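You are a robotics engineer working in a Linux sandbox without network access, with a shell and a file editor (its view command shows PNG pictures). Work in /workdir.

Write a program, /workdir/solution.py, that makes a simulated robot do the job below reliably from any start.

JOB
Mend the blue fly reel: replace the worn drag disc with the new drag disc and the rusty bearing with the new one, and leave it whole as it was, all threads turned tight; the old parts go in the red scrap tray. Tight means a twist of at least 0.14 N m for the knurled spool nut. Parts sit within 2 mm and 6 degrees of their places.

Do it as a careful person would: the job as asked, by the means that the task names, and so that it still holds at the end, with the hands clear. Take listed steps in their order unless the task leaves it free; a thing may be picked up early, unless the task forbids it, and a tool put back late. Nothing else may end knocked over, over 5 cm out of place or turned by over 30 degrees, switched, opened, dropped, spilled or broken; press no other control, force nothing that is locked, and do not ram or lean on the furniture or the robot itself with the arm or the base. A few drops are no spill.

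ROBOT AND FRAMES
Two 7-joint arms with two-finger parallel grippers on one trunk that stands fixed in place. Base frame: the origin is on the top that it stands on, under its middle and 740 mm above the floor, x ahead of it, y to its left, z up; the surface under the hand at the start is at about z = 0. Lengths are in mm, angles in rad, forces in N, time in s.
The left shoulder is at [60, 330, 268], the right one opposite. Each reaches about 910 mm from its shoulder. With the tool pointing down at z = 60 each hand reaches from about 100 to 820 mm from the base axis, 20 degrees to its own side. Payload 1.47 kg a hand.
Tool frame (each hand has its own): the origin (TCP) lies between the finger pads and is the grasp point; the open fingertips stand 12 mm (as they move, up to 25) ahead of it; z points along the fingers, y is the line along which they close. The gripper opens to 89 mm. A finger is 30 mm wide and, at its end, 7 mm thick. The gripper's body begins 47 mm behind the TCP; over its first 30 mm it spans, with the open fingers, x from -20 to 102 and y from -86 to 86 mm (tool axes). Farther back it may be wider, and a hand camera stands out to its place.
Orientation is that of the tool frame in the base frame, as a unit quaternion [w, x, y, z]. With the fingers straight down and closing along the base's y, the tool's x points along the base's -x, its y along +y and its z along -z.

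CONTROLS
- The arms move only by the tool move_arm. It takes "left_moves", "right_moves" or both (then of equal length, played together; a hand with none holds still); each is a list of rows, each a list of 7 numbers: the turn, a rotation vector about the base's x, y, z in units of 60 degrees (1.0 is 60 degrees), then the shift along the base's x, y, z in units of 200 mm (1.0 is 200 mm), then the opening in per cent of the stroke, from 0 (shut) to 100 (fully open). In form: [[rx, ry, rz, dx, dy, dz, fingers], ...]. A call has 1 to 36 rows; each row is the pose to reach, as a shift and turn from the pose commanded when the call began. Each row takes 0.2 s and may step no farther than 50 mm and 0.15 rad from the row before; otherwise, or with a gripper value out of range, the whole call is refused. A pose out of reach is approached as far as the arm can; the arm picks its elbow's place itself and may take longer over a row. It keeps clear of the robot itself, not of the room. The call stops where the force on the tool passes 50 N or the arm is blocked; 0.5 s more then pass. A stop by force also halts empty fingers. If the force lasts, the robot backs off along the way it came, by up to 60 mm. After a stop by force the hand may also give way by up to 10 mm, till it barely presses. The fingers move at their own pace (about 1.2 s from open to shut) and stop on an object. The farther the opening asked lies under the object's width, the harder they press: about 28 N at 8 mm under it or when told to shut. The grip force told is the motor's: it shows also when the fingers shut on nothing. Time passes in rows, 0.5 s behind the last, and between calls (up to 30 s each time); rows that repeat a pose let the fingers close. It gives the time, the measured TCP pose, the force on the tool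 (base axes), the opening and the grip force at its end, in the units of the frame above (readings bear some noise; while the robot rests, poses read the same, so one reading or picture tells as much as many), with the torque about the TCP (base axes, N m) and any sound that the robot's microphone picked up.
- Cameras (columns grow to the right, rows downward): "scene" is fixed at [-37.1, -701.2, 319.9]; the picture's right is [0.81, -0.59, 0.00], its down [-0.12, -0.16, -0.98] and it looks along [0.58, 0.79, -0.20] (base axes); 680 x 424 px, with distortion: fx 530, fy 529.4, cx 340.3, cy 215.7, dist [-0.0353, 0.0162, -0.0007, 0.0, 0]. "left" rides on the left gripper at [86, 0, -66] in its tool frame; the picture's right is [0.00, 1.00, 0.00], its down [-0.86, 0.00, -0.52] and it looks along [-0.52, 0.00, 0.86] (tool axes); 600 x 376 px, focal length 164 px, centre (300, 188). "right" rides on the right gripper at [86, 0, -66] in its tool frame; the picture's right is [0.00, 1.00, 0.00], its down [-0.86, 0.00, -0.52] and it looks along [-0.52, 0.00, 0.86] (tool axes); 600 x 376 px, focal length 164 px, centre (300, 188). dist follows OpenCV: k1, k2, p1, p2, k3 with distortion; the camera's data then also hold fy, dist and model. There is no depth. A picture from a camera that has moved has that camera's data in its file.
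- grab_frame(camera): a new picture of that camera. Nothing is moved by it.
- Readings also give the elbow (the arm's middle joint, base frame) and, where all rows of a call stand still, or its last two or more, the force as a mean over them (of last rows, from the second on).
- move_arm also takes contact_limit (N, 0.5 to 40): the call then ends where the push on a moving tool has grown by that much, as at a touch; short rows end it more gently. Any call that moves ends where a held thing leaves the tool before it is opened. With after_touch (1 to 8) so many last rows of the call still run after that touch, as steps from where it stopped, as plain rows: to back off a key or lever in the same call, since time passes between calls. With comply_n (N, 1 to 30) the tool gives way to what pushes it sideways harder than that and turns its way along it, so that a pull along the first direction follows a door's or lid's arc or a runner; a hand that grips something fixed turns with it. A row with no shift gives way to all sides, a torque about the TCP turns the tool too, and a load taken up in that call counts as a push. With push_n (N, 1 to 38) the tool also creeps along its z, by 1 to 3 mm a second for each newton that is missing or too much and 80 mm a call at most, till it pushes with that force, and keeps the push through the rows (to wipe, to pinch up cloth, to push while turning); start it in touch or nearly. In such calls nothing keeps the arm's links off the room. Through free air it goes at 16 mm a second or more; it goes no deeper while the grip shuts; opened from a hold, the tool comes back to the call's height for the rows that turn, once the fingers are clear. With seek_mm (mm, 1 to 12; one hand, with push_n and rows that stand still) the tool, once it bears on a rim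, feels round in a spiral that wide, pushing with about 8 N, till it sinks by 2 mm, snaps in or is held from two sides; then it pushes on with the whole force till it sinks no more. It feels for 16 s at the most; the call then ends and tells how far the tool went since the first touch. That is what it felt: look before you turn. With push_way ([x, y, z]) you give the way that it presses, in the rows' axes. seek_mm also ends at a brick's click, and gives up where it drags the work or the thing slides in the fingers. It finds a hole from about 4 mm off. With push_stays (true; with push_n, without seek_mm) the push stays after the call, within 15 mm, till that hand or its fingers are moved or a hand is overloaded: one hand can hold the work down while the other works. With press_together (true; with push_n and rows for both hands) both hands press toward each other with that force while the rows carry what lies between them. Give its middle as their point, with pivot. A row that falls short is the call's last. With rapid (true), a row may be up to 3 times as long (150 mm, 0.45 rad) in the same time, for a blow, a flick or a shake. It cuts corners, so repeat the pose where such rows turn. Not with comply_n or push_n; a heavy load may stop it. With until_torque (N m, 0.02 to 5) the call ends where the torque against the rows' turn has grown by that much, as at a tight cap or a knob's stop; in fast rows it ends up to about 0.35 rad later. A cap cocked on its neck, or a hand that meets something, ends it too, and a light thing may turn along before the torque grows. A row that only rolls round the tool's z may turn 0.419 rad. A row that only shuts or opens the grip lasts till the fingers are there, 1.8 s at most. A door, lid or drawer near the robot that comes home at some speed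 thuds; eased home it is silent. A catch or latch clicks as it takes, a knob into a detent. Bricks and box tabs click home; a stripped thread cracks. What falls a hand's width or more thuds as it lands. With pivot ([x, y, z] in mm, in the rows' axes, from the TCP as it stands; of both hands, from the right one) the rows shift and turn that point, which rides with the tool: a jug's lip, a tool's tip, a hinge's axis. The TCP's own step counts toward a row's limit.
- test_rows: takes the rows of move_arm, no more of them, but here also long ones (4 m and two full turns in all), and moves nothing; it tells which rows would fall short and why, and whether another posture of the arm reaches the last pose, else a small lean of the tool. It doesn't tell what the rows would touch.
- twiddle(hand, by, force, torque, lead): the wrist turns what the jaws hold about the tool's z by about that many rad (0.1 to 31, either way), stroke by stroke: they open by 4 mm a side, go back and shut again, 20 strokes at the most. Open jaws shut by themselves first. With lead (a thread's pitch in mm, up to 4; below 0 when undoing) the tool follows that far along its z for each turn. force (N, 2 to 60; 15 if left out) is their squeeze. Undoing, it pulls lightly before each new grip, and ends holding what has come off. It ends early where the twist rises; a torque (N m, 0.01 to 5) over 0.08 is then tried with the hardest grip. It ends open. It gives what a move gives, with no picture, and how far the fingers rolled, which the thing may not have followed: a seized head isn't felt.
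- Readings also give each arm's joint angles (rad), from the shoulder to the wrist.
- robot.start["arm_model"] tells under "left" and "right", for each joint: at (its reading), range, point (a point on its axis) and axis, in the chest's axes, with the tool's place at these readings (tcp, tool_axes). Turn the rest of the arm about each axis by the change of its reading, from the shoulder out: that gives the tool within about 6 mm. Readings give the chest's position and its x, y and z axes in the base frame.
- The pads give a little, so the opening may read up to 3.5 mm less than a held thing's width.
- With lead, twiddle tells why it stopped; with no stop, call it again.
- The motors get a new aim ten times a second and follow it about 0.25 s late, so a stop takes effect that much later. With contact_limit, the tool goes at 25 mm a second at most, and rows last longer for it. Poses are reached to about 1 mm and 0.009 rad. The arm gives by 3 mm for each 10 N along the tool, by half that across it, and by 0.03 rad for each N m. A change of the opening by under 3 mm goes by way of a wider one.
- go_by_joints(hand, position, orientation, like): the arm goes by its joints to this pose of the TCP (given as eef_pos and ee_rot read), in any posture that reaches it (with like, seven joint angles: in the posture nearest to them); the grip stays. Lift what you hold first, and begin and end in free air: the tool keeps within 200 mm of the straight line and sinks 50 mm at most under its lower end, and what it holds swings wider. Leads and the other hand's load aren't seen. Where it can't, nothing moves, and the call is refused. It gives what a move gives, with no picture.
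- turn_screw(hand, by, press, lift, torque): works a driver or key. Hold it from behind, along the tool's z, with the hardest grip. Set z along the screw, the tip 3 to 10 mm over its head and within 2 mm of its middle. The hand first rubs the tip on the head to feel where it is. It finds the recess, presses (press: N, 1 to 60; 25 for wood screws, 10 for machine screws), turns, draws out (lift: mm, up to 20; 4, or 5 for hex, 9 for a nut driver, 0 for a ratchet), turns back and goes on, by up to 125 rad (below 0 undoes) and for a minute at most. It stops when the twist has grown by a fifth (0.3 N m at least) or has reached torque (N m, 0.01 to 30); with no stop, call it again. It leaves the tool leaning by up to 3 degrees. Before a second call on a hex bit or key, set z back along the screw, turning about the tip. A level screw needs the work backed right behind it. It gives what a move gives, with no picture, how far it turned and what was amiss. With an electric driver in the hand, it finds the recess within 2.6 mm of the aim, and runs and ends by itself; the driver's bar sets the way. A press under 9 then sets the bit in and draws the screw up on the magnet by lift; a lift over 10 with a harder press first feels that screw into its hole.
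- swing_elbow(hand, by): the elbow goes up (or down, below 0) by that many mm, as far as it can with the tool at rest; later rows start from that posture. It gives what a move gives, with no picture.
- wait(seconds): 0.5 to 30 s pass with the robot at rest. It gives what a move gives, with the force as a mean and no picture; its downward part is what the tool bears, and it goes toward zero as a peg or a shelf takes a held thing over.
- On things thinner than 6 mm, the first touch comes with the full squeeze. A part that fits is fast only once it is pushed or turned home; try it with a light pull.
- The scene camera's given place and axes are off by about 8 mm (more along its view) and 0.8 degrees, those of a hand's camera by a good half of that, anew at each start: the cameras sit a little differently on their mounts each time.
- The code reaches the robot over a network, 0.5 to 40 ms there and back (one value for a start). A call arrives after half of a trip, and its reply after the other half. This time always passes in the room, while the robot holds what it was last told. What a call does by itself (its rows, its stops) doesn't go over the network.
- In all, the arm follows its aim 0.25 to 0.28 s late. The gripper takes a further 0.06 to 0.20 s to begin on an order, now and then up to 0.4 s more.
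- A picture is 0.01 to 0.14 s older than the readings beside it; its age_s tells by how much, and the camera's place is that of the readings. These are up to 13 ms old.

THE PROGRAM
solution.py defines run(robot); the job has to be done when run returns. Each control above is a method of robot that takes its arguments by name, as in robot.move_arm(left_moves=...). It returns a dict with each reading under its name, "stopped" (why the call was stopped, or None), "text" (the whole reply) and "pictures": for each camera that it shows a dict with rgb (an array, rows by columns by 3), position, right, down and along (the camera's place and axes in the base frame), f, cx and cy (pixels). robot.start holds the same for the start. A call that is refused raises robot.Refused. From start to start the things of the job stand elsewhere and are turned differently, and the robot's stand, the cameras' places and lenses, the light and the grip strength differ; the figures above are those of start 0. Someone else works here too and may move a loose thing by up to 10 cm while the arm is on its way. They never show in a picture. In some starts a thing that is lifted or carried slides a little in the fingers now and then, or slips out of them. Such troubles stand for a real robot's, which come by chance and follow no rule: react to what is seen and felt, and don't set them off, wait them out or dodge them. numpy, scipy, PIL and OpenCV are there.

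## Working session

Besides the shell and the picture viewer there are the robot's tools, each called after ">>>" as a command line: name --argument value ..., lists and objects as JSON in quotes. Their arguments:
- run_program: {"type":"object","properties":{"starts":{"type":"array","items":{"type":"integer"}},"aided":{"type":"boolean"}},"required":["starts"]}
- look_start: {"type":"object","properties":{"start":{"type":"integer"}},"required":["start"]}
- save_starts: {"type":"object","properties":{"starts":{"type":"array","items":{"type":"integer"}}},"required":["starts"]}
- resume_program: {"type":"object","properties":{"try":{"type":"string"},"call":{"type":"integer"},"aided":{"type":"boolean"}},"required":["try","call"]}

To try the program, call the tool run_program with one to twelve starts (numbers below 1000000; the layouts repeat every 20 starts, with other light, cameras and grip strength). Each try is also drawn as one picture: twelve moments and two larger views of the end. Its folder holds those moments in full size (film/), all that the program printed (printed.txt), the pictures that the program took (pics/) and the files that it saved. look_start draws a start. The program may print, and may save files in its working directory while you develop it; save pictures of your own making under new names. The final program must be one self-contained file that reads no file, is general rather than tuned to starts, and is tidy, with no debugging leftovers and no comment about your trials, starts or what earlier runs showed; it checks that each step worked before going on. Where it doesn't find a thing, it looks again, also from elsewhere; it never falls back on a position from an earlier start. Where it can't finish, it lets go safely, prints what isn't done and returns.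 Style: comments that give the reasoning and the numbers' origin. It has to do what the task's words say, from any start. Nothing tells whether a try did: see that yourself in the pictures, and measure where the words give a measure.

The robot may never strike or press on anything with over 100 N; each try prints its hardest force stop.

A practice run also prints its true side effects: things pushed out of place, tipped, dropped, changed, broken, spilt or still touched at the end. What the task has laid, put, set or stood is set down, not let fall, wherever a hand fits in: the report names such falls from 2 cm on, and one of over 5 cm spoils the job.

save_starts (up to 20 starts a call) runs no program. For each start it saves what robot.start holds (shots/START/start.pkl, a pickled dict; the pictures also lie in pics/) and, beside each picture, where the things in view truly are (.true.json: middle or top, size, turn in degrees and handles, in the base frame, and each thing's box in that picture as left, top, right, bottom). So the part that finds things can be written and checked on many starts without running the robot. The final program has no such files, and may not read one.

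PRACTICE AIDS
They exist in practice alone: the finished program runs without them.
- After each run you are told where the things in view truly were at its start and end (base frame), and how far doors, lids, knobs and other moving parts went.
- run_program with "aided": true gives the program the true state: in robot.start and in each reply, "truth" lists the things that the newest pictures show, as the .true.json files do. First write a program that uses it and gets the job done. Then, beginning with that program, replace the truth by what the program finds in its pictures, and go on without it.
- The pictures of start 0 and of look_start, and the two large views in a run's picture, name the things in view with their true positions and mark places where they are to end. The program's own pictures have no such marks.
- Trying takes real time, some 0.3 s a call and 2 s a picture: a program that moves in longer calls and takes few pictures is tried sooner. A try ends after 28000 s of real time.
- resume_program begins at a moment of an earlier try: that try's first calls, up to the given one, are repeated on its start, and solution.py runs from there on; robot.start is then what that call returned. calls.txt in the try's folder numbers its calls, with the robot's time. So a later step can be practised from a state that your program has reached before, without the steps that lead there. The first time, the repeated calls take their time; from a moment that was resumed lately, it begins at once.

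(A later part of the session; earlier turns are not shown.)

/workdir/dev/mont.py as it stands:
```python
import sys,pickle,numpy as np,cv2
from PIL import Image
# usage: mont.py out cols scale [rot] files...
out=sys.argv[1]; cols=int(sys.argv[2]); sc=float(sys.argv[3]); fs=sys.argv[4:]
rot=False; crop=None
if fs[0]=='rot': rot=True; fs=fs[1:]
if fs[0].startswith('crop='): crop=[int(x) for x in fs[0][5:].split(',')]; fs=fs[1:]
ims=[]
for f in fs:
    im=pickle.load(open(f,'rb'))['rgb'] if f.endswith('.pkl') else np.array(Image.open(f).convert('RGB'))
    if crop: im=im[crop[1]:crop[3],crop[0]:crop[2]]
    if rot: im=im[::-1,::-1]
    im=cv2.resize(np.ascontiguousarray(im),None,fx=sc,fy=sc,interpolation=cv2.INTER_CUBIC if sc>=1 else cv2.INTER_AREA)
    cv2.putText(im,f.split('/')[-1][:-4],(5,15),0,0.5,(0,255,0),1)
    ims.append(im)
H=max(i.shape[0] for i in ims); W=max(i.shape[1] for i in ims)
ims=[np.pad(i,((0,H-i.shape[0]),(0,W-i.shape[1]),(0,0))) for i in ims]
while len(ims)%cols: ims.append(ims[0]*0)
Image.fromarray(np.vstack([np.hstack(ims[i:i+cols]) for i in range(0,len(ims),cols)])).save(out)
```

View /tmp/a.png

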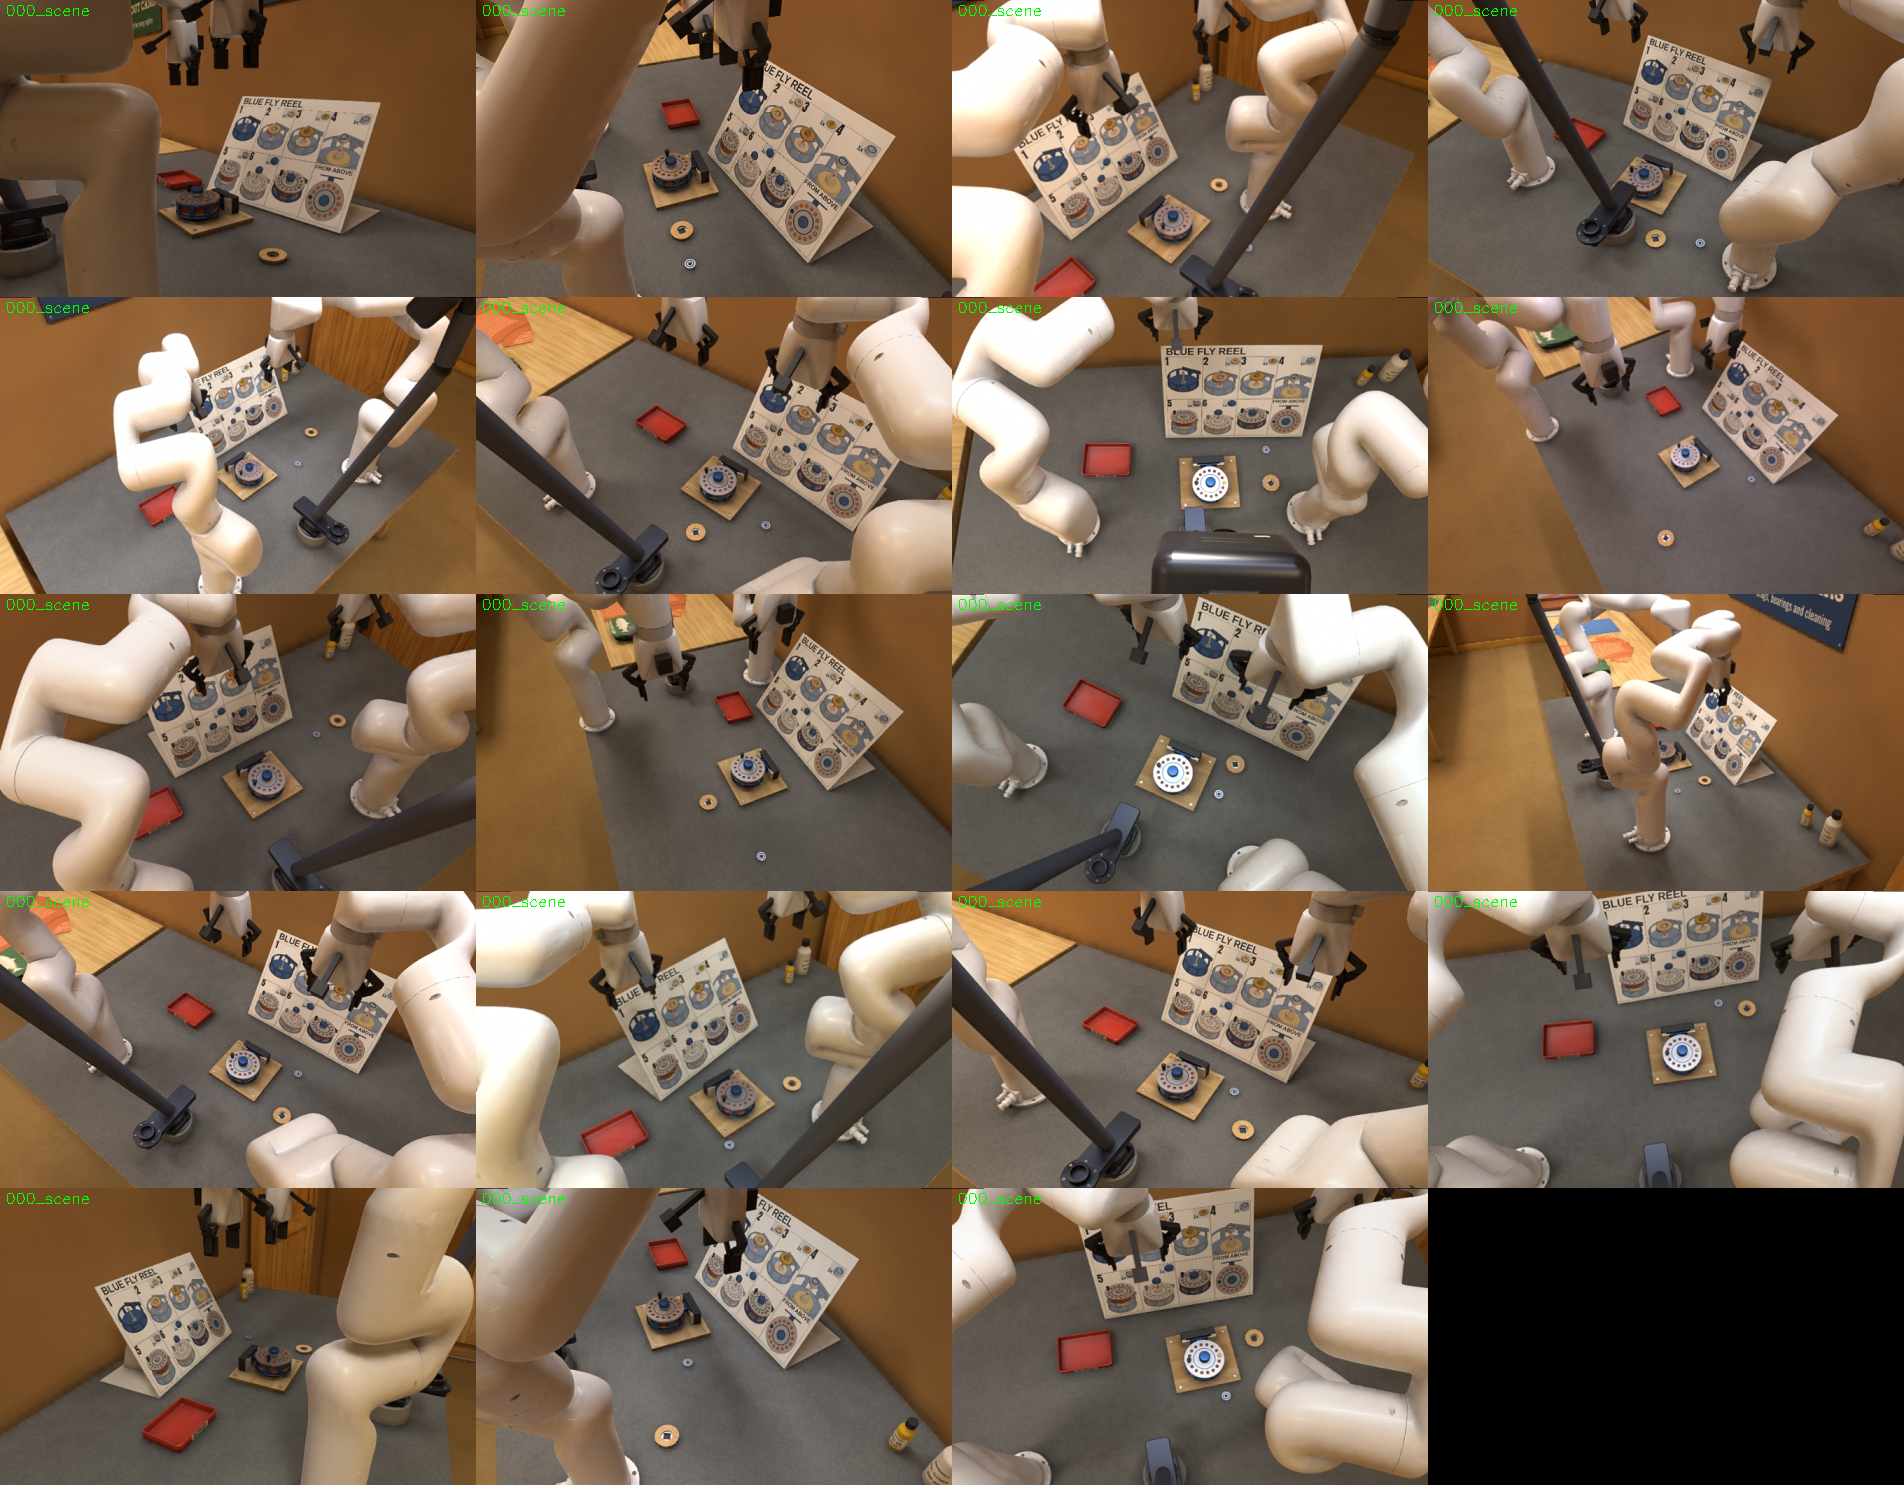

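View /tmp/b.png

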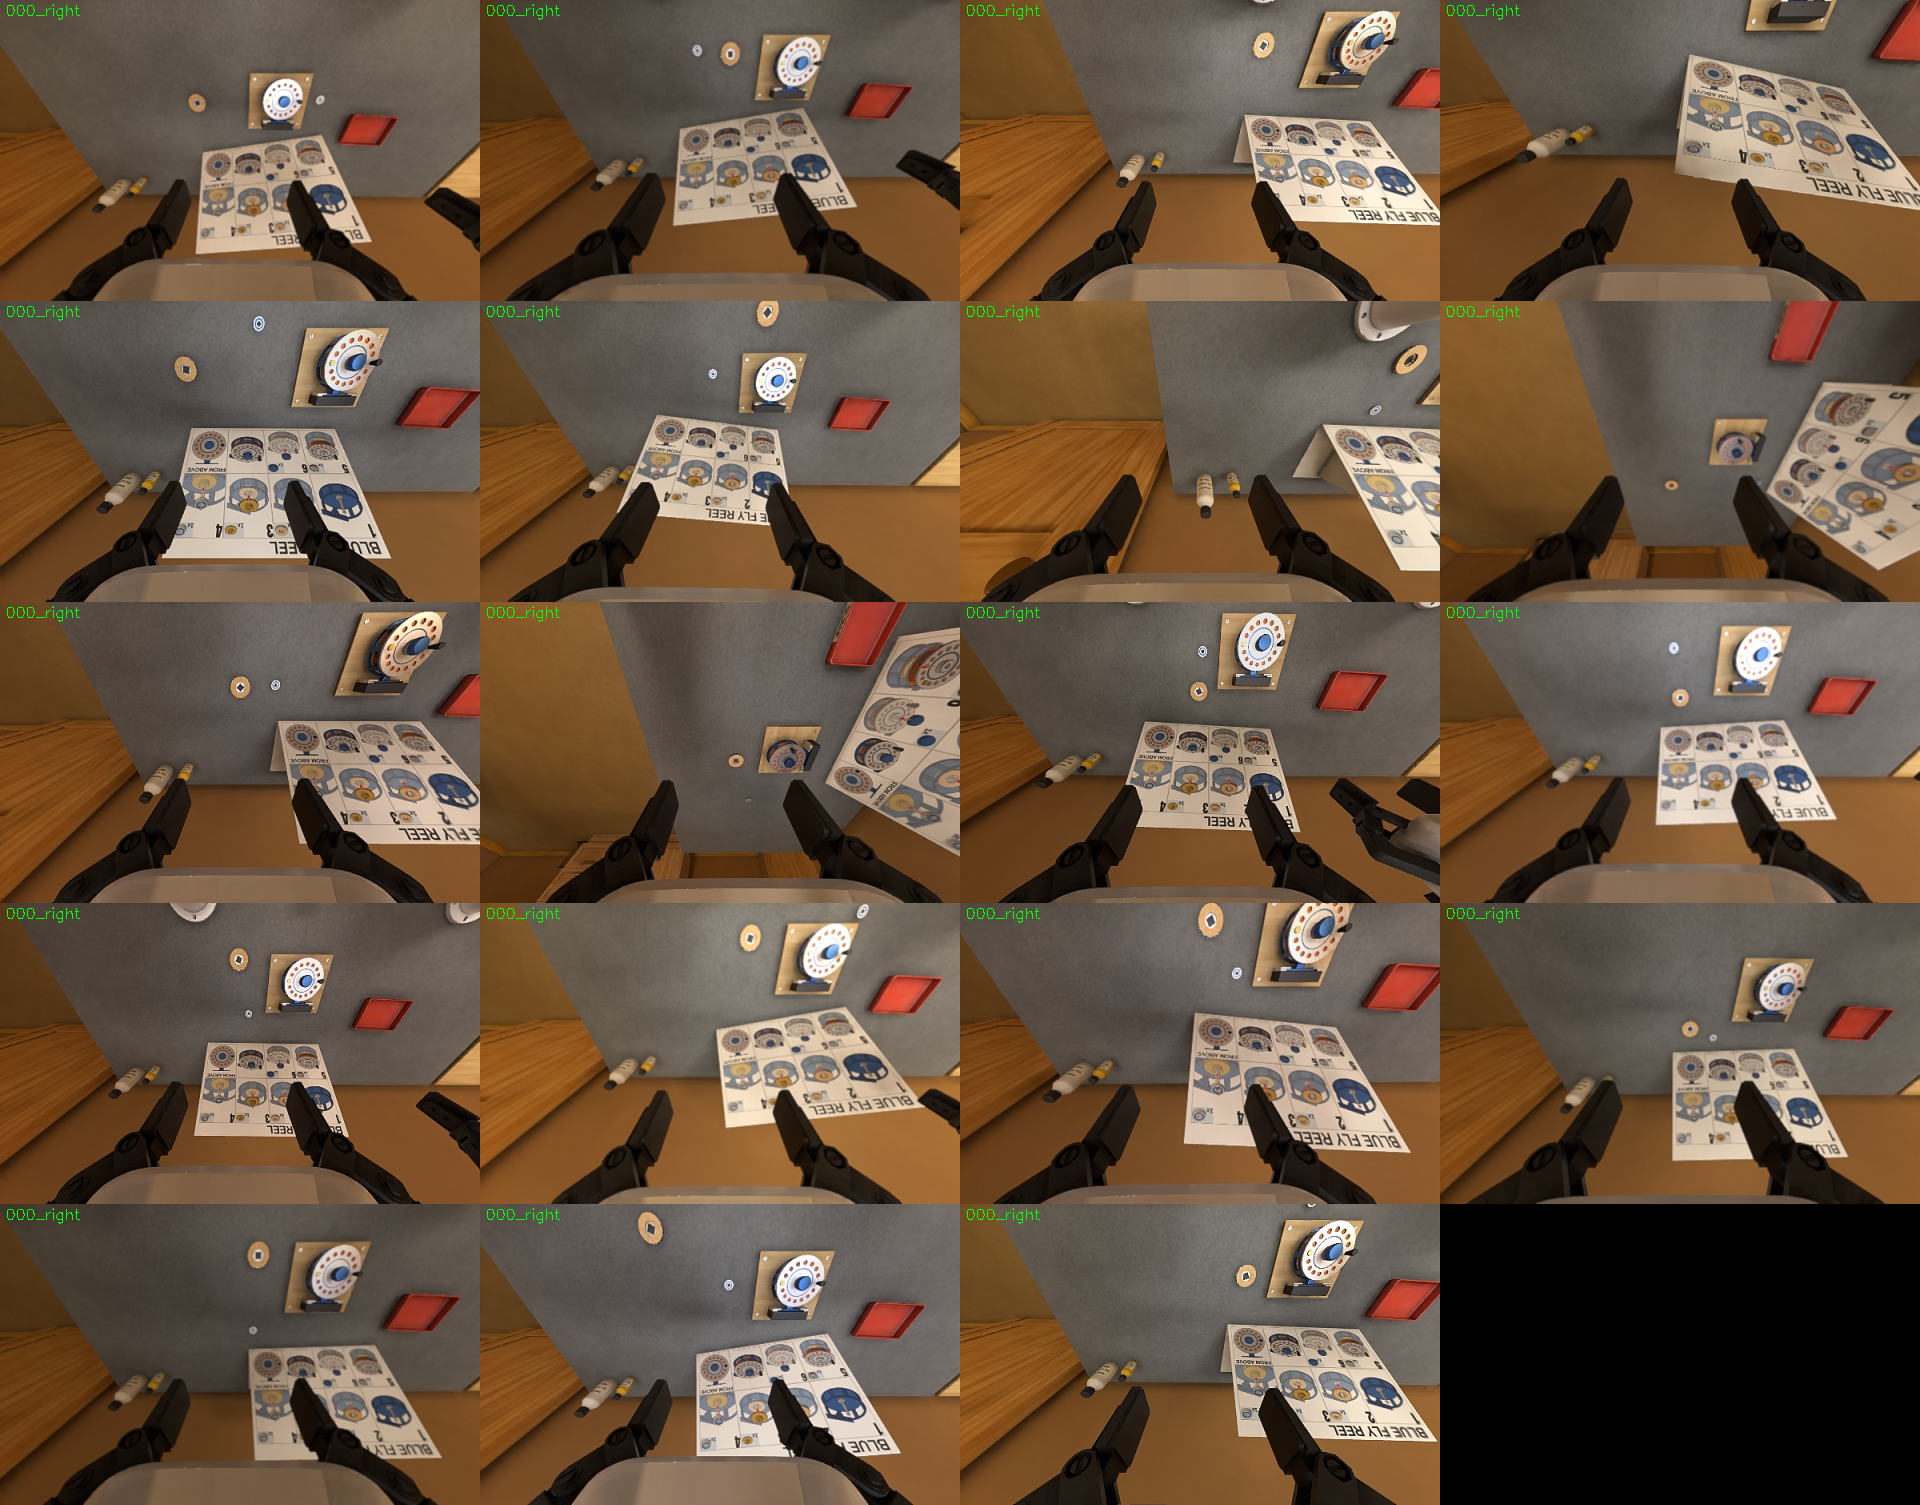

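```bash
cd /workdir; python dev/mont.py /tmp/a.png 6 1.0 crop=140,40,460,300 runs/006_start0/{a,b,c,d}?.pkl runs/006_start0/{h,i,j}??.pkl runs/008_start0/{g,o,p,q}{19,22,25,28,50}.pkl runs/008_start0/{t0,t1,t2,u}.pkl; python - <<'E'
import pickle,glob,numpy as np
for f in sorted(glob.glob('runs/00[68]*/*.pkl')):
    P=pickle.load(open(f,'rb')); print(f[5:8],f.split('/')[-1],P['tcp'],P['gap'],end=' | ')
E
python - <<'E'
import json,pickle
print()
for i in [*range(18),19]:
    T={}
    for c in ('scene','left','right'):
        for t in json.load(open(f'/workdir/shots/{i}/pics/000_{c}.true.json'))['things']: T[t['name']]=t
    S=pickle.load(open(f'/workdir/shots/{i}/start.pkl','rb'))
    g=lambda n:(tuple(int(x) for x in T[n]['centre'][:2]),int(T[n]['yaw'])) if n in T else None
    print(i,'reel',g('reel spool'),'disc',g('new drag disc'),'brg',g('new bearing'),'tray',g('scrap tray'),'leaf',g('reel leaflet'),'L',[int(x) for x in S['left_eef_pos']],'R',[int(x) for x in S['right_eef_pos']])
E
```

```text
006 a1.pkl [347.5, -1.0, 90.1] 88.7 | 006 a2.pkl [319.2, 2.2, 84.4] 88.7 | 006 a3.pkl [397.7, 0.0, 95.9] 88.7 | 006 b1.pkl [348.2, 1.3, 90.5] 88.4 | 006 b2.pkl [317.5, -0.8, 86.5] 88.4 | 006 b3.pkl [401.8, 0.9, 95.5] 88.4 | 006 c1.pkl [348.8, -1.3, 87.3] 88.4 | 006 c2.pkl [317.5, 0.6, 84.7] 88.4 | 006 c3.pkl [400.2, 1.3, 96.4] 88.4 | 006 d1.pkl [347.4, -0.0, 89.7] 89.1 | 006 d2.pkl [320.0, -0.5, 84.9] 89.1 | 006 d3.pkl [400.4, 0.2, 97.4] 89.1 | 006 h31.pkl [347.5, 0.1, 60.2] 49.9 | 006 h45.pkl [347.7, 0.2, 74.6] 18.6 | 006 h52.pkl [347.2, 0.2, 82.3] 21.8 | 006 h64.pkl [348.7, 0.1, 92.3] 24.8 | 006 i31.pkl [348.5, -0.4, 109.9] 49.9 | 006 i45.pkl [348.0, 0.8, 124.3] 18.6 | 006 i52.pkl [347.5, 0.4, 132.0] 21.8 | 006 i64.pkl [348.0, -0.2, 144.5] 24.8 | 006 j31.pkl [447.2, 265.3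, 126.9] 64.7 | 006 j45.pkl [220.1, -40.2, 120.2] 38.4 | 006 j52.pkl [437.8, 275.1, 144.4] 36.9 | 006 j64.pkl [329.7, -151.3, 146.5] 39.4 | 008 g19.pkl [220.1, -40.9, 31.3] 18.9 | 008 g22.pkl [353.8, 124.7, 26.8] 21.3 | 008 g25.pkl [328.9, -149.9, 54.1] 24.7 | 008 g28.pkl [230.9, -130.2, 27.7] 26.8 | 008 g50.pkl [363.6, -240.5, 24.5] 50.0 | 008 o19.pkl [347.6, 0.3, 106.4] 18.9 | 008 o22.pkl [349.1, 1.4, 101.9] 21.3 | 008 o25.pkl [347.4, 1.5, 129.3] 24.7 | 008 o28.pkl [347.6, 0.3, 103.8] 26.8 | 008 o50.pkl [348.1, 0.1, 102.1] 50.0 | 008 p19.pkl [347.4, -0.9, 64.7] 18.9 | 008 p22.pkl [346.8, 0.3, 72.7] 21.3 | 008 p25.pkl [346.1, 0.2, 81.7] 24.7 | 008 p28.pkl [347.1, -0.0, 100.8] 26.8 | 008 p50.pkl [347.3, 0.7, 48.4] 50.0 | 008 q19.pkl [348.6, -0.5, 130.3] 25.9 | 008 q22.pkl [347.2, -0.2, 129.3] 28.5 | 008 q25.pkl [347.2, 0.4, 129.8] 32.3 | 008 q28.pkl [348.7, 0.3, 100.2] 27.3 | 008 q50.pkl [347.6, -3.0, 126.4] 56.9 | 008 t0.pkl [347.9, 0.7, 96.2] 41.3 | 008 t1.pkl [348.0, 0.2, 92.6] 41.3 | 008 t2.pkl [348.0, 0.2, 91.9] 40.8 | 008 u.pkl [347.9, 0.2, 91.9] 28.2 | 
0 reel ((348, 0), -90) disc ((364, -241), -158) brg ((354, 125), -43) tray ((448, 300), -93) leaf ((598, -26), -80) L [420, 192, 311] R [375, -110, 348]
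1 reel ((248, 0), -90) disc ((225, -166), -175) brg ((218, -255), -37) tray ((348, 300), -93) leaf ((499, -112), -80) L [371, 123, 299] R [339, -195, 383]
2 reel ((198, -100), -90) disc ((197, -309), -26) brg ((12, -176), -146) tray ((298, 200), -93) leaf ((479, -121), -93) L [318, -33, 368] R [345, -465, 358]
3 reel ((148, 0), -90) disc ((19, -103), -53) brg ((57, -206), -110) tray ((248, 300), -93) leaf ((416, -17), -100) L [351, 173, 342] R [405, -223, 328]
4 reel ((298, 0), -90) disc ((309, -347), 78) brg ((229, -182), 145) tray ((398, 300), -93) leaf ((551, -153), -90) L [440, 141, 277] R [404, -225, 301]
5 reel ((298, 0), -90) disc ((158, -33), -132) brg ((283, -166), 69) tray ((398, 300), -93) leaf ((524, -162), -97) L [363, 144, 366] R [362, -148, 385]
6 reel ((148, -50), -90) disc ((153, -232), -149) brg ((258, -230), -36) tray ((248, 250), -93) leaf ((401, -141), -92) L [462, 25, 316] R [253, -680, 281]
7 reel ((500, 48), 0) disc ((692, -156), -63) brg ((682, 201), 44) tray ((200, 148), -3) leaf ((529, 353), -2) L [386, 255, 294] R [371, -123, 339]
8 reel ((248, -100), -90) disc ((322, -434), -130) brg ((317, -343), 56) tray ((348, 200), -93) leaf ((510, -114), -90) L [388, -52, 327] R [373, -433, 320]
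9 reel ((500, 48), 0) disc ((536, -93), -89) brg ((735, -30), -24) tray ((200, 148), -3) leaf ((425, 336), 2) L [358, 157, 357] R [366, -137, 307]
10 reel ((198, -50), -90) disc ((300, -187), 27) brg ((206, -178), -122) tray ((298, 250), -93) leaf ((498, -160), -93) L [387, 54, 308] R [342, -189, 367]
11 reel ((248, 50), -90) disc ((351, -136), -100) brg ((228, -154), -62) tray ((348, 350), -93) leaf ((531, 12), -86) L [393, 243, 316] R [367, -135, 379]
12 reel ((248, -50), -90) disc ((199, -222), -25) brg ((347, -189), 65) tray ((348, 250), -93) leaf ((554, -131), -91) L [381, 88, 341] R [322, -222, 385]
13 reel ((248, -150), -90) disc ((212, -322), 73) brg ((165, -64), -71) tray ((348, 150), -93) leaf ((513, -190), -80) L [462, -10, 302] R [382, -397, 379]
14 reel ((248, 0), -90) disc ((224, -193), -60) brg ((315, -126), 175) tray ((348, 300), -93) leaf ((526, -29), -96) L [437, 150, 280] R [404, -224, 313]
15 reel ((298, -100), -90) disc ((420, -309), -50) brg ((450, -232), 90) tray ((398, 200), -93) leaf ((596, -151), -88) L [384, 71, 383] R [348, -345, 345]
16 reel ((298, -50), -90) disc ((259, -218), 1) brg ((447, -222), 113) tray ((398, 250), -93) leaf ((606, -21), -88) L [385, 69, 359] R [381, -261, 329]
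17 reel ((298, 50), -90) disc ((197, -275), 155) brg ((304, -104), -131) tray ((398, 350), -93) leaf ((570, 17), -80) L [333, 206, 371] R [370, -126, 315]
19 reel ((248, -150), -90) disc ((292, -300), -70) brg ((154, -187), -7) tray ((348, 150), -93) leaf ((524, -126), -92) L [389, -39, 335] R [371, -414, 351]
```

View /tmp/a.png

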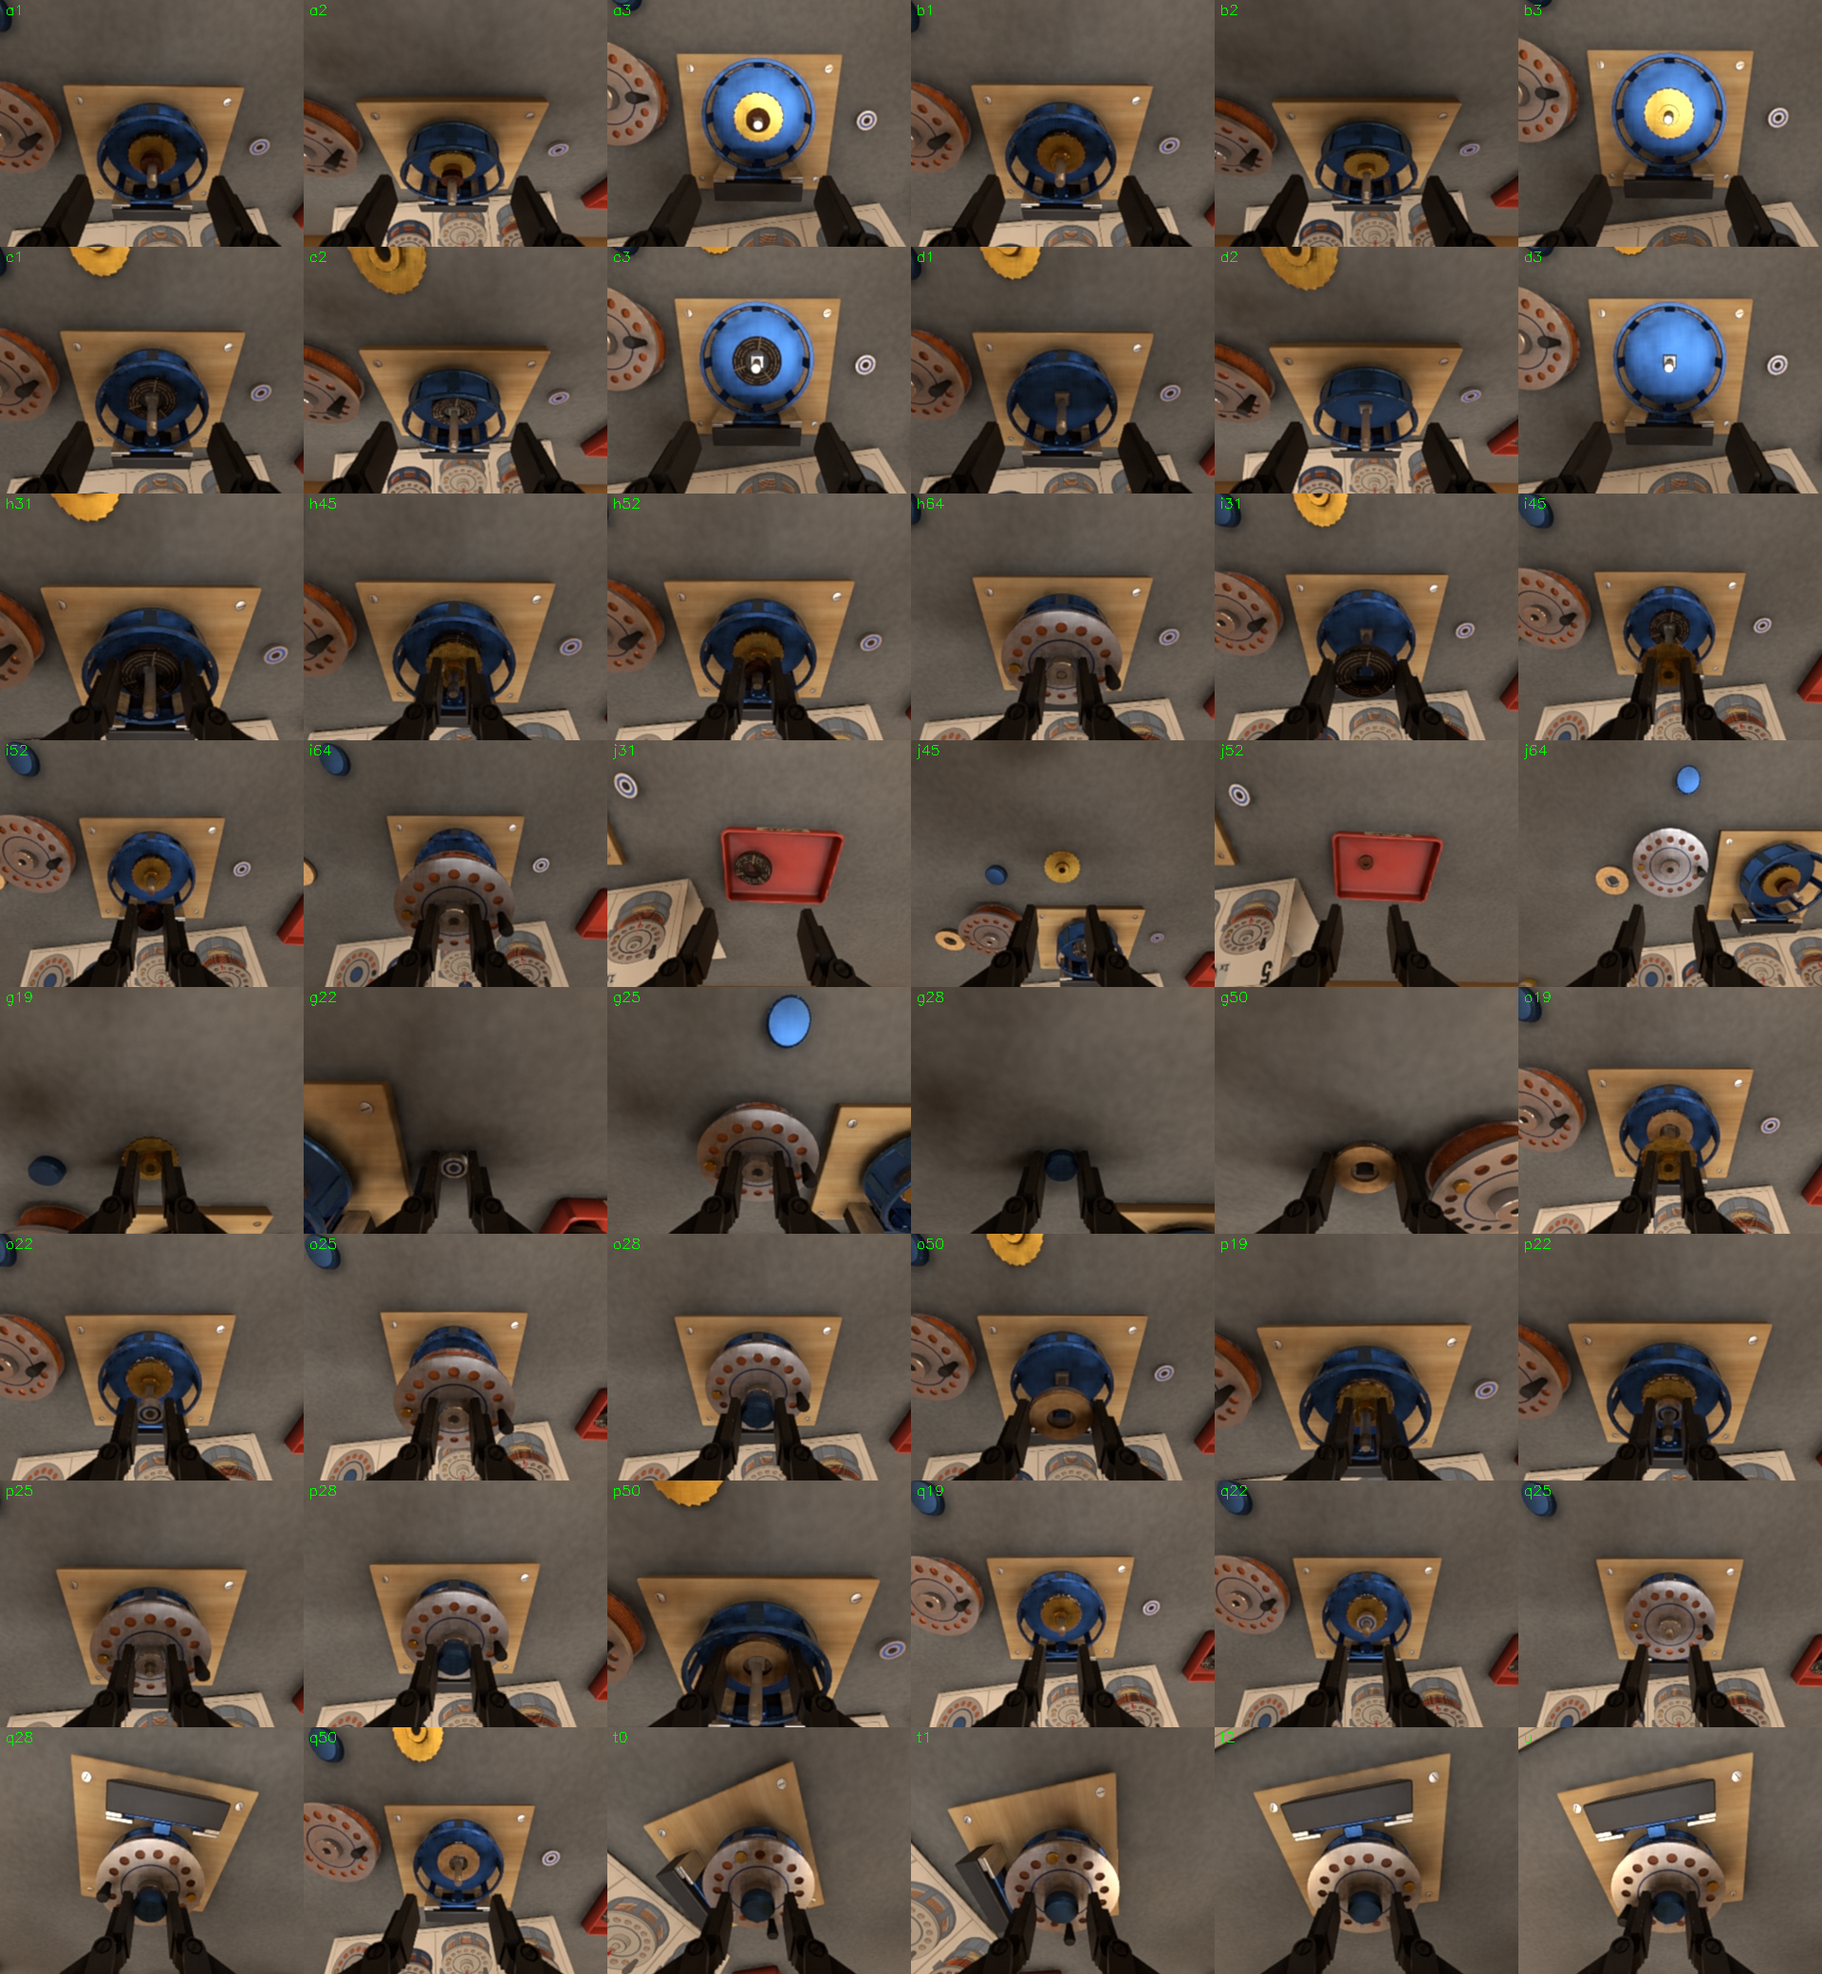

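```bash
cd /workdir; cat dev/e5.py; cut -c1-330 runs/007_start3/log.txt | head -90; cat dev/e6.py
```

```text
def run(robot):
    a=Arm(robot,'right'); b=Arm(robot,'left')
    L=open('log.txt','w')
    def q(R): x=R.as_quat(); return [float(v) for v in (x[3],x[0],x[1],x[2])]
    def test(h,p,dyaw,z1=150):
        d=np.array(p)-h.p
        rows=[[0,0,dyaw/60,0,0,0,40],[0,0,dyaw/60,d[0]/200,d[1]/200,(z1-h.p[2])/200,40],[0,0,dyaw/60,d[0]/200,d[1]/200,d[2]/200,40]]
        t=time.time()
        rep=robot.test_rows(**{h.side+'_moves':[[float(x) for x in r] for r in rows]})
        print('TEST',h.side,p,dyaw,{k:v for k,v in rep.items() if k not in('text','pictures','truth')},round(time.time()-t,1),file=L)
    def st(h): print('ST',h.side,h.last[h.side+'_eef_pos'],h.last[h.side+'_joint angles'],h.last[h.side+'_elbow'],h.last['clock'],file=L)
    b.go([435,300,540],ori(90)); st(b)
    a.go([400,-200,330],ori(-90)); st(a)
    for p in ([57,-206,27],[12,-176,27],[19,-103,25],[148,0,50],[735,-30,27]):
        for dy in (90,0,-90,-170): test(a,p,dy)
    for p in ([57,-206,27],[12,-176,27]):
        for dy in (-90,0,90): test(b,p,dy)
    rep=a.call('go_by_joints',hand='right',position=[330,-200,150],orientation=q(ori(-90)),like=[0.45,-0.3,0,2.4,0,1.0,-1.1]); st(a)
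    rng=np.random.default_rng(0)
    c=np.array([330,-200,150.])
    for size,n,kw in [(0.,3,{}),(0.2,8,{}),(1,8,{}),(3,8,{}),(10,8,{}),(10,6,{'contact_limit':5})]:
        for i in range(n):
            d=rng.normal(size=3); d*=size/np.linalg.norm(d); c+=d
            rep=robot.move_arm(right_moves=[[0,0,0]+[float(x) for x in d/200]+[100]],**kw); a.sync(rep)
            e1=a.p-c; r1=(a.R*ori(-90).inv()).as_rotvec(degrees=True)
            a.sync(robot.wait(seconds=0.5))
            print('N',size,kw,np.round(d,1),np.round(e1,1),np.round(a.p-c,1),np.round(r1,1),file=L)
    for p,yaw in (([57,-206,100],-90),([12,-176,100],-90)):
        try:
            a.call('go_by_joints',hand='right',position=p,orientation=q(ori(yaw))); st(a); a.pic('x%d'%p[0],'scene')
            test(a,[p[0],p[1],27],0,100)
        except robot.Refused as e: print('REF',e,file=L)
    L.close()
ST left [436.2, 300.4, 542.3] [0.679, -0.091, -0.534, 1.175, -0.051, 2.039, -1.442] [90.8, 339.8, 567.0] 2.9
ST right [400.0, -200.7, 330.2] [1.004, -0.461, -0.503, 2.128, -0.222, 1.426, -0.988] [35.6, -416.9, 550.5] 5.8
TEST right [57, -206, 27] 90 {'stopped': None, 'right hand would fall short': "row 2, 3 (row 2: the arm would meet the robot's body; short by 87.0 mm and 0.0 rad; no clear posture reaches the last pose from here; it does with the tool turned by [-0.524, 0.0, 0.0] rad about the base axes)"} 0.9
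TEST right [57, -206, 27] 0 {'stopped': None, 'right hand would fall short': "row 2, 3 (row 2: the arm would meet the robot's body; short by 8.0 mm and 0.0 rad; another posture of the arm reaches the last pose)"} 0.2
TEST right [57, -206, 27] -90 {'stopped': None, 'right hand would fall short': "row 2, 3 (row 2: the arm would meet the robot's body; short by 81.0 mm and 0.0 rad; no clear posture reaches the last pose from here; it does with the tool turned by [-0.367, -0.367, 0.0] rad about the base axes)"} 0.4
TEST right [57, -206, 27] -170 {'stopped': None, 'right hand would fall short': "row 2, 3 (row 2: the arm would meet the robot's body; short by 84.0 mm and 0.0 rad; no clear posture reaches the last pose from here; it does with the tool turned by [-0.524, -0.087, 0.0] rad about the base axes)"} 0.6
TEST right [12, -176, 27] 90 {'stopped': None, 'right hand would fall short': "row 3 (row 3: the arm would meet the robot's body; short by 92.0 mm and 0.0 rad; another posture of the arm reaches the last pose)"} 0.5
TEST right [12, -176, 27] 0 {'stopped': None, 'right hand would fall short': 'row 3 (row 3: joint 2, 4 at its end (1 is at the shoulder); short by 37.0 mm and 0.0 rad; another posture of the arm reaches the last pose)'} 0.3
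TEST right [12, -176, 27] -90 {'stopped': None, 'right hand would fall short': "row 3 (row 3: the arm would meet the robot's body; short by 92.0 mm and 0.0 rad; another posture of the arm reaches the last pose)"} 0.4
TEST right [12, -176, 27] -170 {'stopped': None, 'right hand would fall short': "row 2, 3 (row 2: the arm would meet the robot's body; short by 114.0 mm and 0.0 rad; no clear posture reaches the last pose from here; it does with the tool turned by [-0.157, -0.209, 0.0] rad about the base axes)"} 0.6
TEST right [19, -103, 25] 90 {'stopped': None, 'right hand would fall short': "row 3 (row 3: the arm would meet the robot's body; short by 35.0 mm and 0.0 rad; no clear posture reaches the last pose from here)"} 0.5
TEST right [19, -103, 25] 0 {'stopped': None, 'right hand would fall short': "row 3 (row 3: the arm would meet the robot's body; short by 52.0 mm and 0.0 rad; no clear posture reaches the last pose from here; it does with the tool turned by [0.262, 0.0, 0.0] rad about the base axes)"} 0.3
TEST right [19, -103, 25] -90 {'stopped': None, 'right hand would fall short': "row 3 (row 3: the arm would meet the robot's body; short by 39.0 mm and 0.0 rad; no clear posture reaches the last pose from here)"} 0.5
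TEST right [19, -103, 25] -170 {'stopped': None, 'every row is in reach': ''} 0.6
TEST right [148, 0, 50] 90 {'stopped': None, 'every row is in reach': ''} 0.1
TEST right [148, 0, 50] 0 {'stopped': None, 'every row is in reach': ''} 0.1
TEST right [148, 0, 50] -90 {'stopped': None, 'every row is in reach': ''} 0.1
TEST right [148, 0, 50] -170 {'stopped': None, 'every row is in reach': ''} 0.1
TEST right [735, -30, 27] 90 {'stopped': None, 'right hand would fall short': 'row 2, 3 (row 2: the arm is stretched; short by 34.0 mm and 0.0 rad; no clear posture reaches the last pose from here; it does with the tool turned by [0.367, -0.367, 0.0] rad about the base axes)'} 0.5
TEST right [735, -30, 27] 0 {'stopped': None, 'right hand would fall short': 'row 2, 3 (row 2: the arm is stretched; short by 33.0 mm and 0.0 rad; no clear posture reaches the last pose from here; it does with the tool turned by [0.367, -0.367, 0.0] rad about the base axes)'} 0.3
TEST right [735, -30, 27] -90 {'stopped': None, 'right hand would fall short': 'row 2, 3 (row 2: the arm is stretched; short by 34.0 mm and 0.0 rad; no clear posture reaches the last pose from here; it does with the tool turned by [0.367, -0.367, 0.0] rad about the base axes)'} 0.5
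TEST right [735, -30, 27] -170 {'stopped': None, 'right hand would fall short': 'row 2, 3 (row 2: the arm is stretched; short by 29.0 mm and 0.0 rad; no clear posture reaches the last pose from here; it does with the tool turned by [0.087, -0.524, 0.0] rad about the base axes)'} 0.6
TEST left [57, -206, 27] -90 {'stopped': None, 'left hand would fall short': 'row 2, 3 (row 2: the arm would meet the other arm; short by 35.0 mm and 0.0 rad; no clear posture reaches the last pose from here; it does with the tool turned by [-0.524, 0.0, 0.0] rad about the base axes)'} 0.6
TEST left [57, -206, 27] 0 {'stopped': None, 'left hand would fall short': 'row 2, 3 (row 2: the arm would meet the other arm; short by 64.0 mm and 0.0 rad; no clear posture reaches the last pose from here; it does with the tool turned by [-0.524, 0.0, 0.0] rad about the base axes)'} 0.5
TEST left [57, -206, 27] 90 {'stopped': None, 'left hand would fall short': 'row 2, 3 (row 2: the arm would meet the other arm; short by 35.0 mm and 0.0 rad; no clear posture reaches the last pose from here; it does with the tool turned by [-0.524, 0.0, 0.0] rad about the base axes)'} 0.6
TEST left [12, -176, 27] -90 {'stopped': None, 'left hand would fall short': 'row 2, 3 (row 2: the arm would meet the other arm; short by 13.0 mm and 0.0 rad; no clear posture reaches the last pose from here; it does with the tool turned by [-0.262, 0.0, 0.0] rad about the base axes)'} 0.6
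TEST left [12, -176, 27] 0 {'stopped': None, 'left hand would fall short': 'row 2, 3 (row 2: the arm would meet the other arm; short by 62.0 mm and 0.0 rad; no clear posture reaches the last pose from here; it does with the tool turned by [-0.192, -0.192, 0.0] rad about the base axes)'} 0.6
TEST left [12, -176, 27] 90 {'stopped': None, 'left hand would fall short': 'row 2, 3 (row 2: the arm would meet the other arm; short by 14.0 mm and 0.0 rad; no clear posture reaches the last pose from here; it does with the tool turned by [0.0, -0.262, 0.0] rad about the base axes)'} 0.7
ST right [330.3, -199.6, 150.1] [0.703, -0.504, -0.257, 2.737, -0.157, 0.901, -0.997] [-4.4, -404.7, 545.0] 7.3
N 0.0 {} [ 0. -0.  0.] [ 0.4 -0.1  0. ] [ 0.5 -0.1  0. ] [ 0.2  0.  -0. ]
N 0.0 {} [ 0. -0.  0.] [ 0.5 -0.1  0. ] [ 0.5 -0.1  0. ] [ 0.2  0.  -0. ]
N 0.0 {} [ 0.  0. -0.] [ 0.5 -0.1  0. ] [ 0.5 -0.1  0. ] [ 0.2  0.  -0. ]
N 0.2 {} [-0.2 -0.1  0. ] [ 0.7 -0.  -0. ] [ 0.7 -0.  -0. ] [ 0.2  0.  -0. ]
N 0.2 {} [-0.2 -0.  -0.1] [-0.2 -0.3  0.1] [-0.2 -0.3 -0. ] [ 0.2  0.  -0. ]
N 0.2 {} [-0.2 -0.1 -0.1] [-0.1 -0.4 -1.3] [ 0.  -0.4 -1.2] [ 0.2  0.  -0. ]
N 0.2 {} [ 0.1  0.2 -0. ] [-0.1 -0.6 -1.2] [-0.1 -0.6 -1.2] [ 0.2  0.  -0. ]
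N 0.2 {} [ 0.2 -0.1  0. ] [-0.2 -0.5 -1.3] [-0.2 -0.5 -1.3] [ 0.2  0.  -0. ]
N 0.2 {} [ 0.2  0.  -0.1] [-0.8  0.7  0.1] [-0.4  0.9 -0.1] [ 0.2  0.  -0. ]
N 0.2 {} [-0.2 -0.1  0. ] [-0.3  0.9 -0.3] [-0.2  0.9 -0.3] [ 0.2  0.  -0. ]
N 0.2 {} [-0.2 -0.  -0. ] [-0.1  0.9 -0.3] [-0.   0.9 -0.3] [ 0.2  0.  -0. ]
N 1 {} [0.8 0.3 0.5] [-0.7  0.1  0.3] [-0.5 -0.3  0.2] [0.2 0.  0.1]
N 1 {} [-0.6 -0.1  0.8] [0.  0.7 0.5] [0.  0.6 0.4] [ 0.2  0.  -0. ]
N 1 {} [ 0.6 -0.5  0.6] [-0.3  0.2 -0.1] [-0.3  0.2 -0. ] [ 0.2  0.  -0. ]
N 1 {} [0.9 0.5 0.2] [-0.3  0.3 -0.5] [-0.3  0.3 -0.4] [ 0.2  0.  -0. ]
N 1 {} [-0.1  0.6  0.8] [ 0.1 -0.2 -0.2] [-0.  -0.3 -0.3] [ 0.2  0.  -0. ]
N 1 {} [0.8 0.6 0.2] [ 0.2 -0.4 -0.2] [ 0.3 -0.3  0. ] [ 0.  0. -0.]
N 1 {} [-0.9 -0.   0.5] [ 1.  -0.5  0.3] [ 1.1 -0.4 -0. ] [ 0.2  0.  -0. ]
N 1 {} [-0.9  0.3  0.3] [ 0.2  0.1 -0.4] [ 0.2  0.  -0.4] [ 0.2  0.  -0. ]
N 3 {} [ 1.4 -2.3 -1.3] [-0.3 -0.5 -0.3] [-0.3 -0.4 -0.2] [ 0.2  0.  -0. ]
N 3 {} [-0.6 -1.6  2.4] [-1.3  0.4  0.5] [-1.2  0.4  0.4] [ 0.2  0.  -0. ]
N 3 {} [-2.3  1.5 -1.2] [-0.5  0.4  0.7] [-0.5  0.3  0.7] [ 0.2  0.  -0. ]
N 3 {} [2.2 1.8 0.9] [-1.  -0.6 -0.3] [-1.  -0.7 -0.2] [ 0.2  0.  -0. ]
N 3 {} [-2.9  0.1  0.9] [-0.9  0.5 -0.6] [-0.8  0.5 -0.5] [ 0.2  0.  -0. ]
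N 3 {} [ 1.4 -0.9  2.5] [-1.   1.9  0. ] [-1.   1.8 -0.2] [ 0.2  0.  -0. ]
N 3 {} [-2.3 -1.1  1.6] [-1.2  1.7 -0.3] [-1.1  1.8 -0.3] [ 0.2  0.  -0. ]
N 3 {} [0.1 3.  0.3] [-1.   0.9 -0.4] [-0.9  0.9 -0.2] [ 0.2  0.  -0. ]
N 10 {} [-4.8 -2.9 -8.3] [-0.4  0.5 -0.5] [-0.4  0.3 -0.8] [ 0.1 -0.1  0.1]
N 10 {} [-8.3  4.1  3.8] [-0.3 -0.8 -0.6] [-0.1 -1.  -0.5] [ 0.1 -0.1  0.1]
N 10 {} [ 5.7 -3.3  7.5] [-0.3 -2.  -1.1] [-0.7 -1.9 -0.7] [ 0.2  0.  -0. ]
N 10 {} [-1.7  9.5 -2.6] [-0.9 -1.5 -1.3] [-0.9 -1.7 -1.3] [ 0.  0. -0.]
N 10 {} [-5.7  1.9  8. ] [-0.6 -1.6 -0.2] [-0.4 -1.7 -0.4] [ 0.1 -0.1  0.1]
N 10 {} [ 1.1 -4.  -9.1] [-1.  -1.4  0.2] [-1.  -1.3 -0. ] [ 0.2  0.  -0. ]
N 10 {} [-7.8  2.8  5.5] [-0.3 -1.1 -0.4] [-0.1 -1.2 -0.3] [ 0.1 -0.1  0.1]
N 10 {} [-1.2 -7.7  6.3] [ 0.6 -0.8 -0.8] [ 0.6 -0.6 -0.9] [ 0.2  0.  -0. ]
N 10 {'contact_limit': 5} [-8.  -4.5  3.9] [ 0.9 -0.2 -0.6] [ 0.9 -0.2 -0.7] [ 0.1 -0.1  0.1]
N 10 {'contact_limit': 5} [-9.6  1.6 -2.5] [ 0.6 -0.7  0.1] [ 0.8 -0.7  0.2] [ 0.1 -0.1 -0. ]
N 10 {'contact_limit': 5} [ 4.5 -3.1  8.4] [-0.1  0.5  0.1] [-0.2  0.5 -0.1] [ 0.2  0.  -0. ]
N 10 {'contact_limit': 5} [ 4.  -4.3  8.1] [-0.4 -0.4  0.1] [-0.4 -0.3  0.1] [ 0.2  0.  -0. ]
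N 10 {'contact_limit': 5} [4.5 5.2 7.2] [-1.2  0.3 -0.1] [-1.2  0.1 -0.2] [0.2 0.  0.1]
N 10 {'contact_limit': 5} [6.8 7.3 0.7] [0.3 0.2 0.3] [0.3 0.2 0.2] [0.2 0.  0.1]
ST right [57.4, -206.1, 99.4] [3.047, -1.031, -0.855, 3.014, 2.334, -1.117, -1.766] [298.7, -313.9, 446.7] 82.8
TEST right [57, -206, 27] 0 {'stopped': None, 'every row is in reach': ''} 0.3
ST right [12.0, -176.3, 100.1] [3.046, -0.581, -0.838, 2.824, 2.553, -0.826, -1.986] [194.0, -302.4, 529.7] 84.0
TEST right [12, -176, 27] 0 {'stopped': None, 'every row is in reach': ''} 0.1
def settle(a,p,R=None):
    a.go(p,R)
    for i in range(8):
        e=np.array(p)-a.p; e[2]=0
        n=np.linalg.norm(e)
        if n<0.3: break
        a.go(d=e*(min(1,0.45/n) if n<0.8 else 0.6))
def pick(a,xy,w,ztip,yaw=0):
    a.go([xy[0],xy[1],130],ori(yaw),g=w+10); z=ztip+tip(w)+0.3
    a.go([xy[0],xy[1],z+14]); settle(a,[xy[0],xy[1],z])
    a.go(g=w-10); a.pic('g%d'%w); off=a.p[2]
    a.go(d=[0,0,100]); return off
def put(a,w,off,seat,err,**kw):
    settle(a,[347.7+err[0],0.3+err[1],74+off+2.5],ori(0)); a.pic('o%d'%w)
    a.go(d=[0,0,0],hold=1,**kw); print('bottom',a.p[2]-off); a.pic('p%d'%w)
    for i in range(2):
        if a.p[2]-off>seat+1:
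            a.go(d=[0,0,0],hold=14,push_n=8,comply_n=2); print('bottom',a.p[2]-off)
    a.go(g=w+7); a.go(d=[0,0,130-a.p[2]],step=10); a.pic('q%d'%w)
def run(robot):
    a=Arm(robot,'right')
    off=pick(a,[364,-241],50,1.5,22); put(a,50,off,25,[0,0],push_n=8,seek_mm=3)
    off=pick(a,[220,-41],19,5.5); put(a,19,off,34,[0,0],push_n=8,seek_mm=3)
    off=pick(a,[354,125],22,1.2); put(a,22,off,45,[1.5,1],push_n=8,seek_mm=4)
    off=pick(a,[329,-150],25,29.5); put(a,25,off,28,[-1,1],push_n=8,seek_mm=4)
    off=pick(a,[231,-130],28,1.5)
    settle(a,[347.7,0.3,74+off+2.5],ori(0)); a.pic('o28')
    a.go(d=[0,0,0],hold=1,push_n=6,seek_mm=2); a.pic('p28')
    a.go(d=[0,0,0],R=ori(-170),push_n=6,until_torque=0.12,rstep=0.3); a.pic('q28')
    a.go(d=[0,0,3],step=1,contact_limit=4)
    for i in range(4):
        rep=a.call('twiddle',hand='right',by=31,force=20,lead=1.25,torque=0.22); a.pic('t%d'%i)
        if rep['stopped']: break
    a.go(g=18)
    a.go(d=[0,0,0],R=Rot.from_euler('z',-20,degrees=True)*a.R,rstep=0.012,until_torque=0.2); a.call('wait',seconds=1); a.pic('u')
    a.go(g=40); a.go(d=[0,0,80])
```

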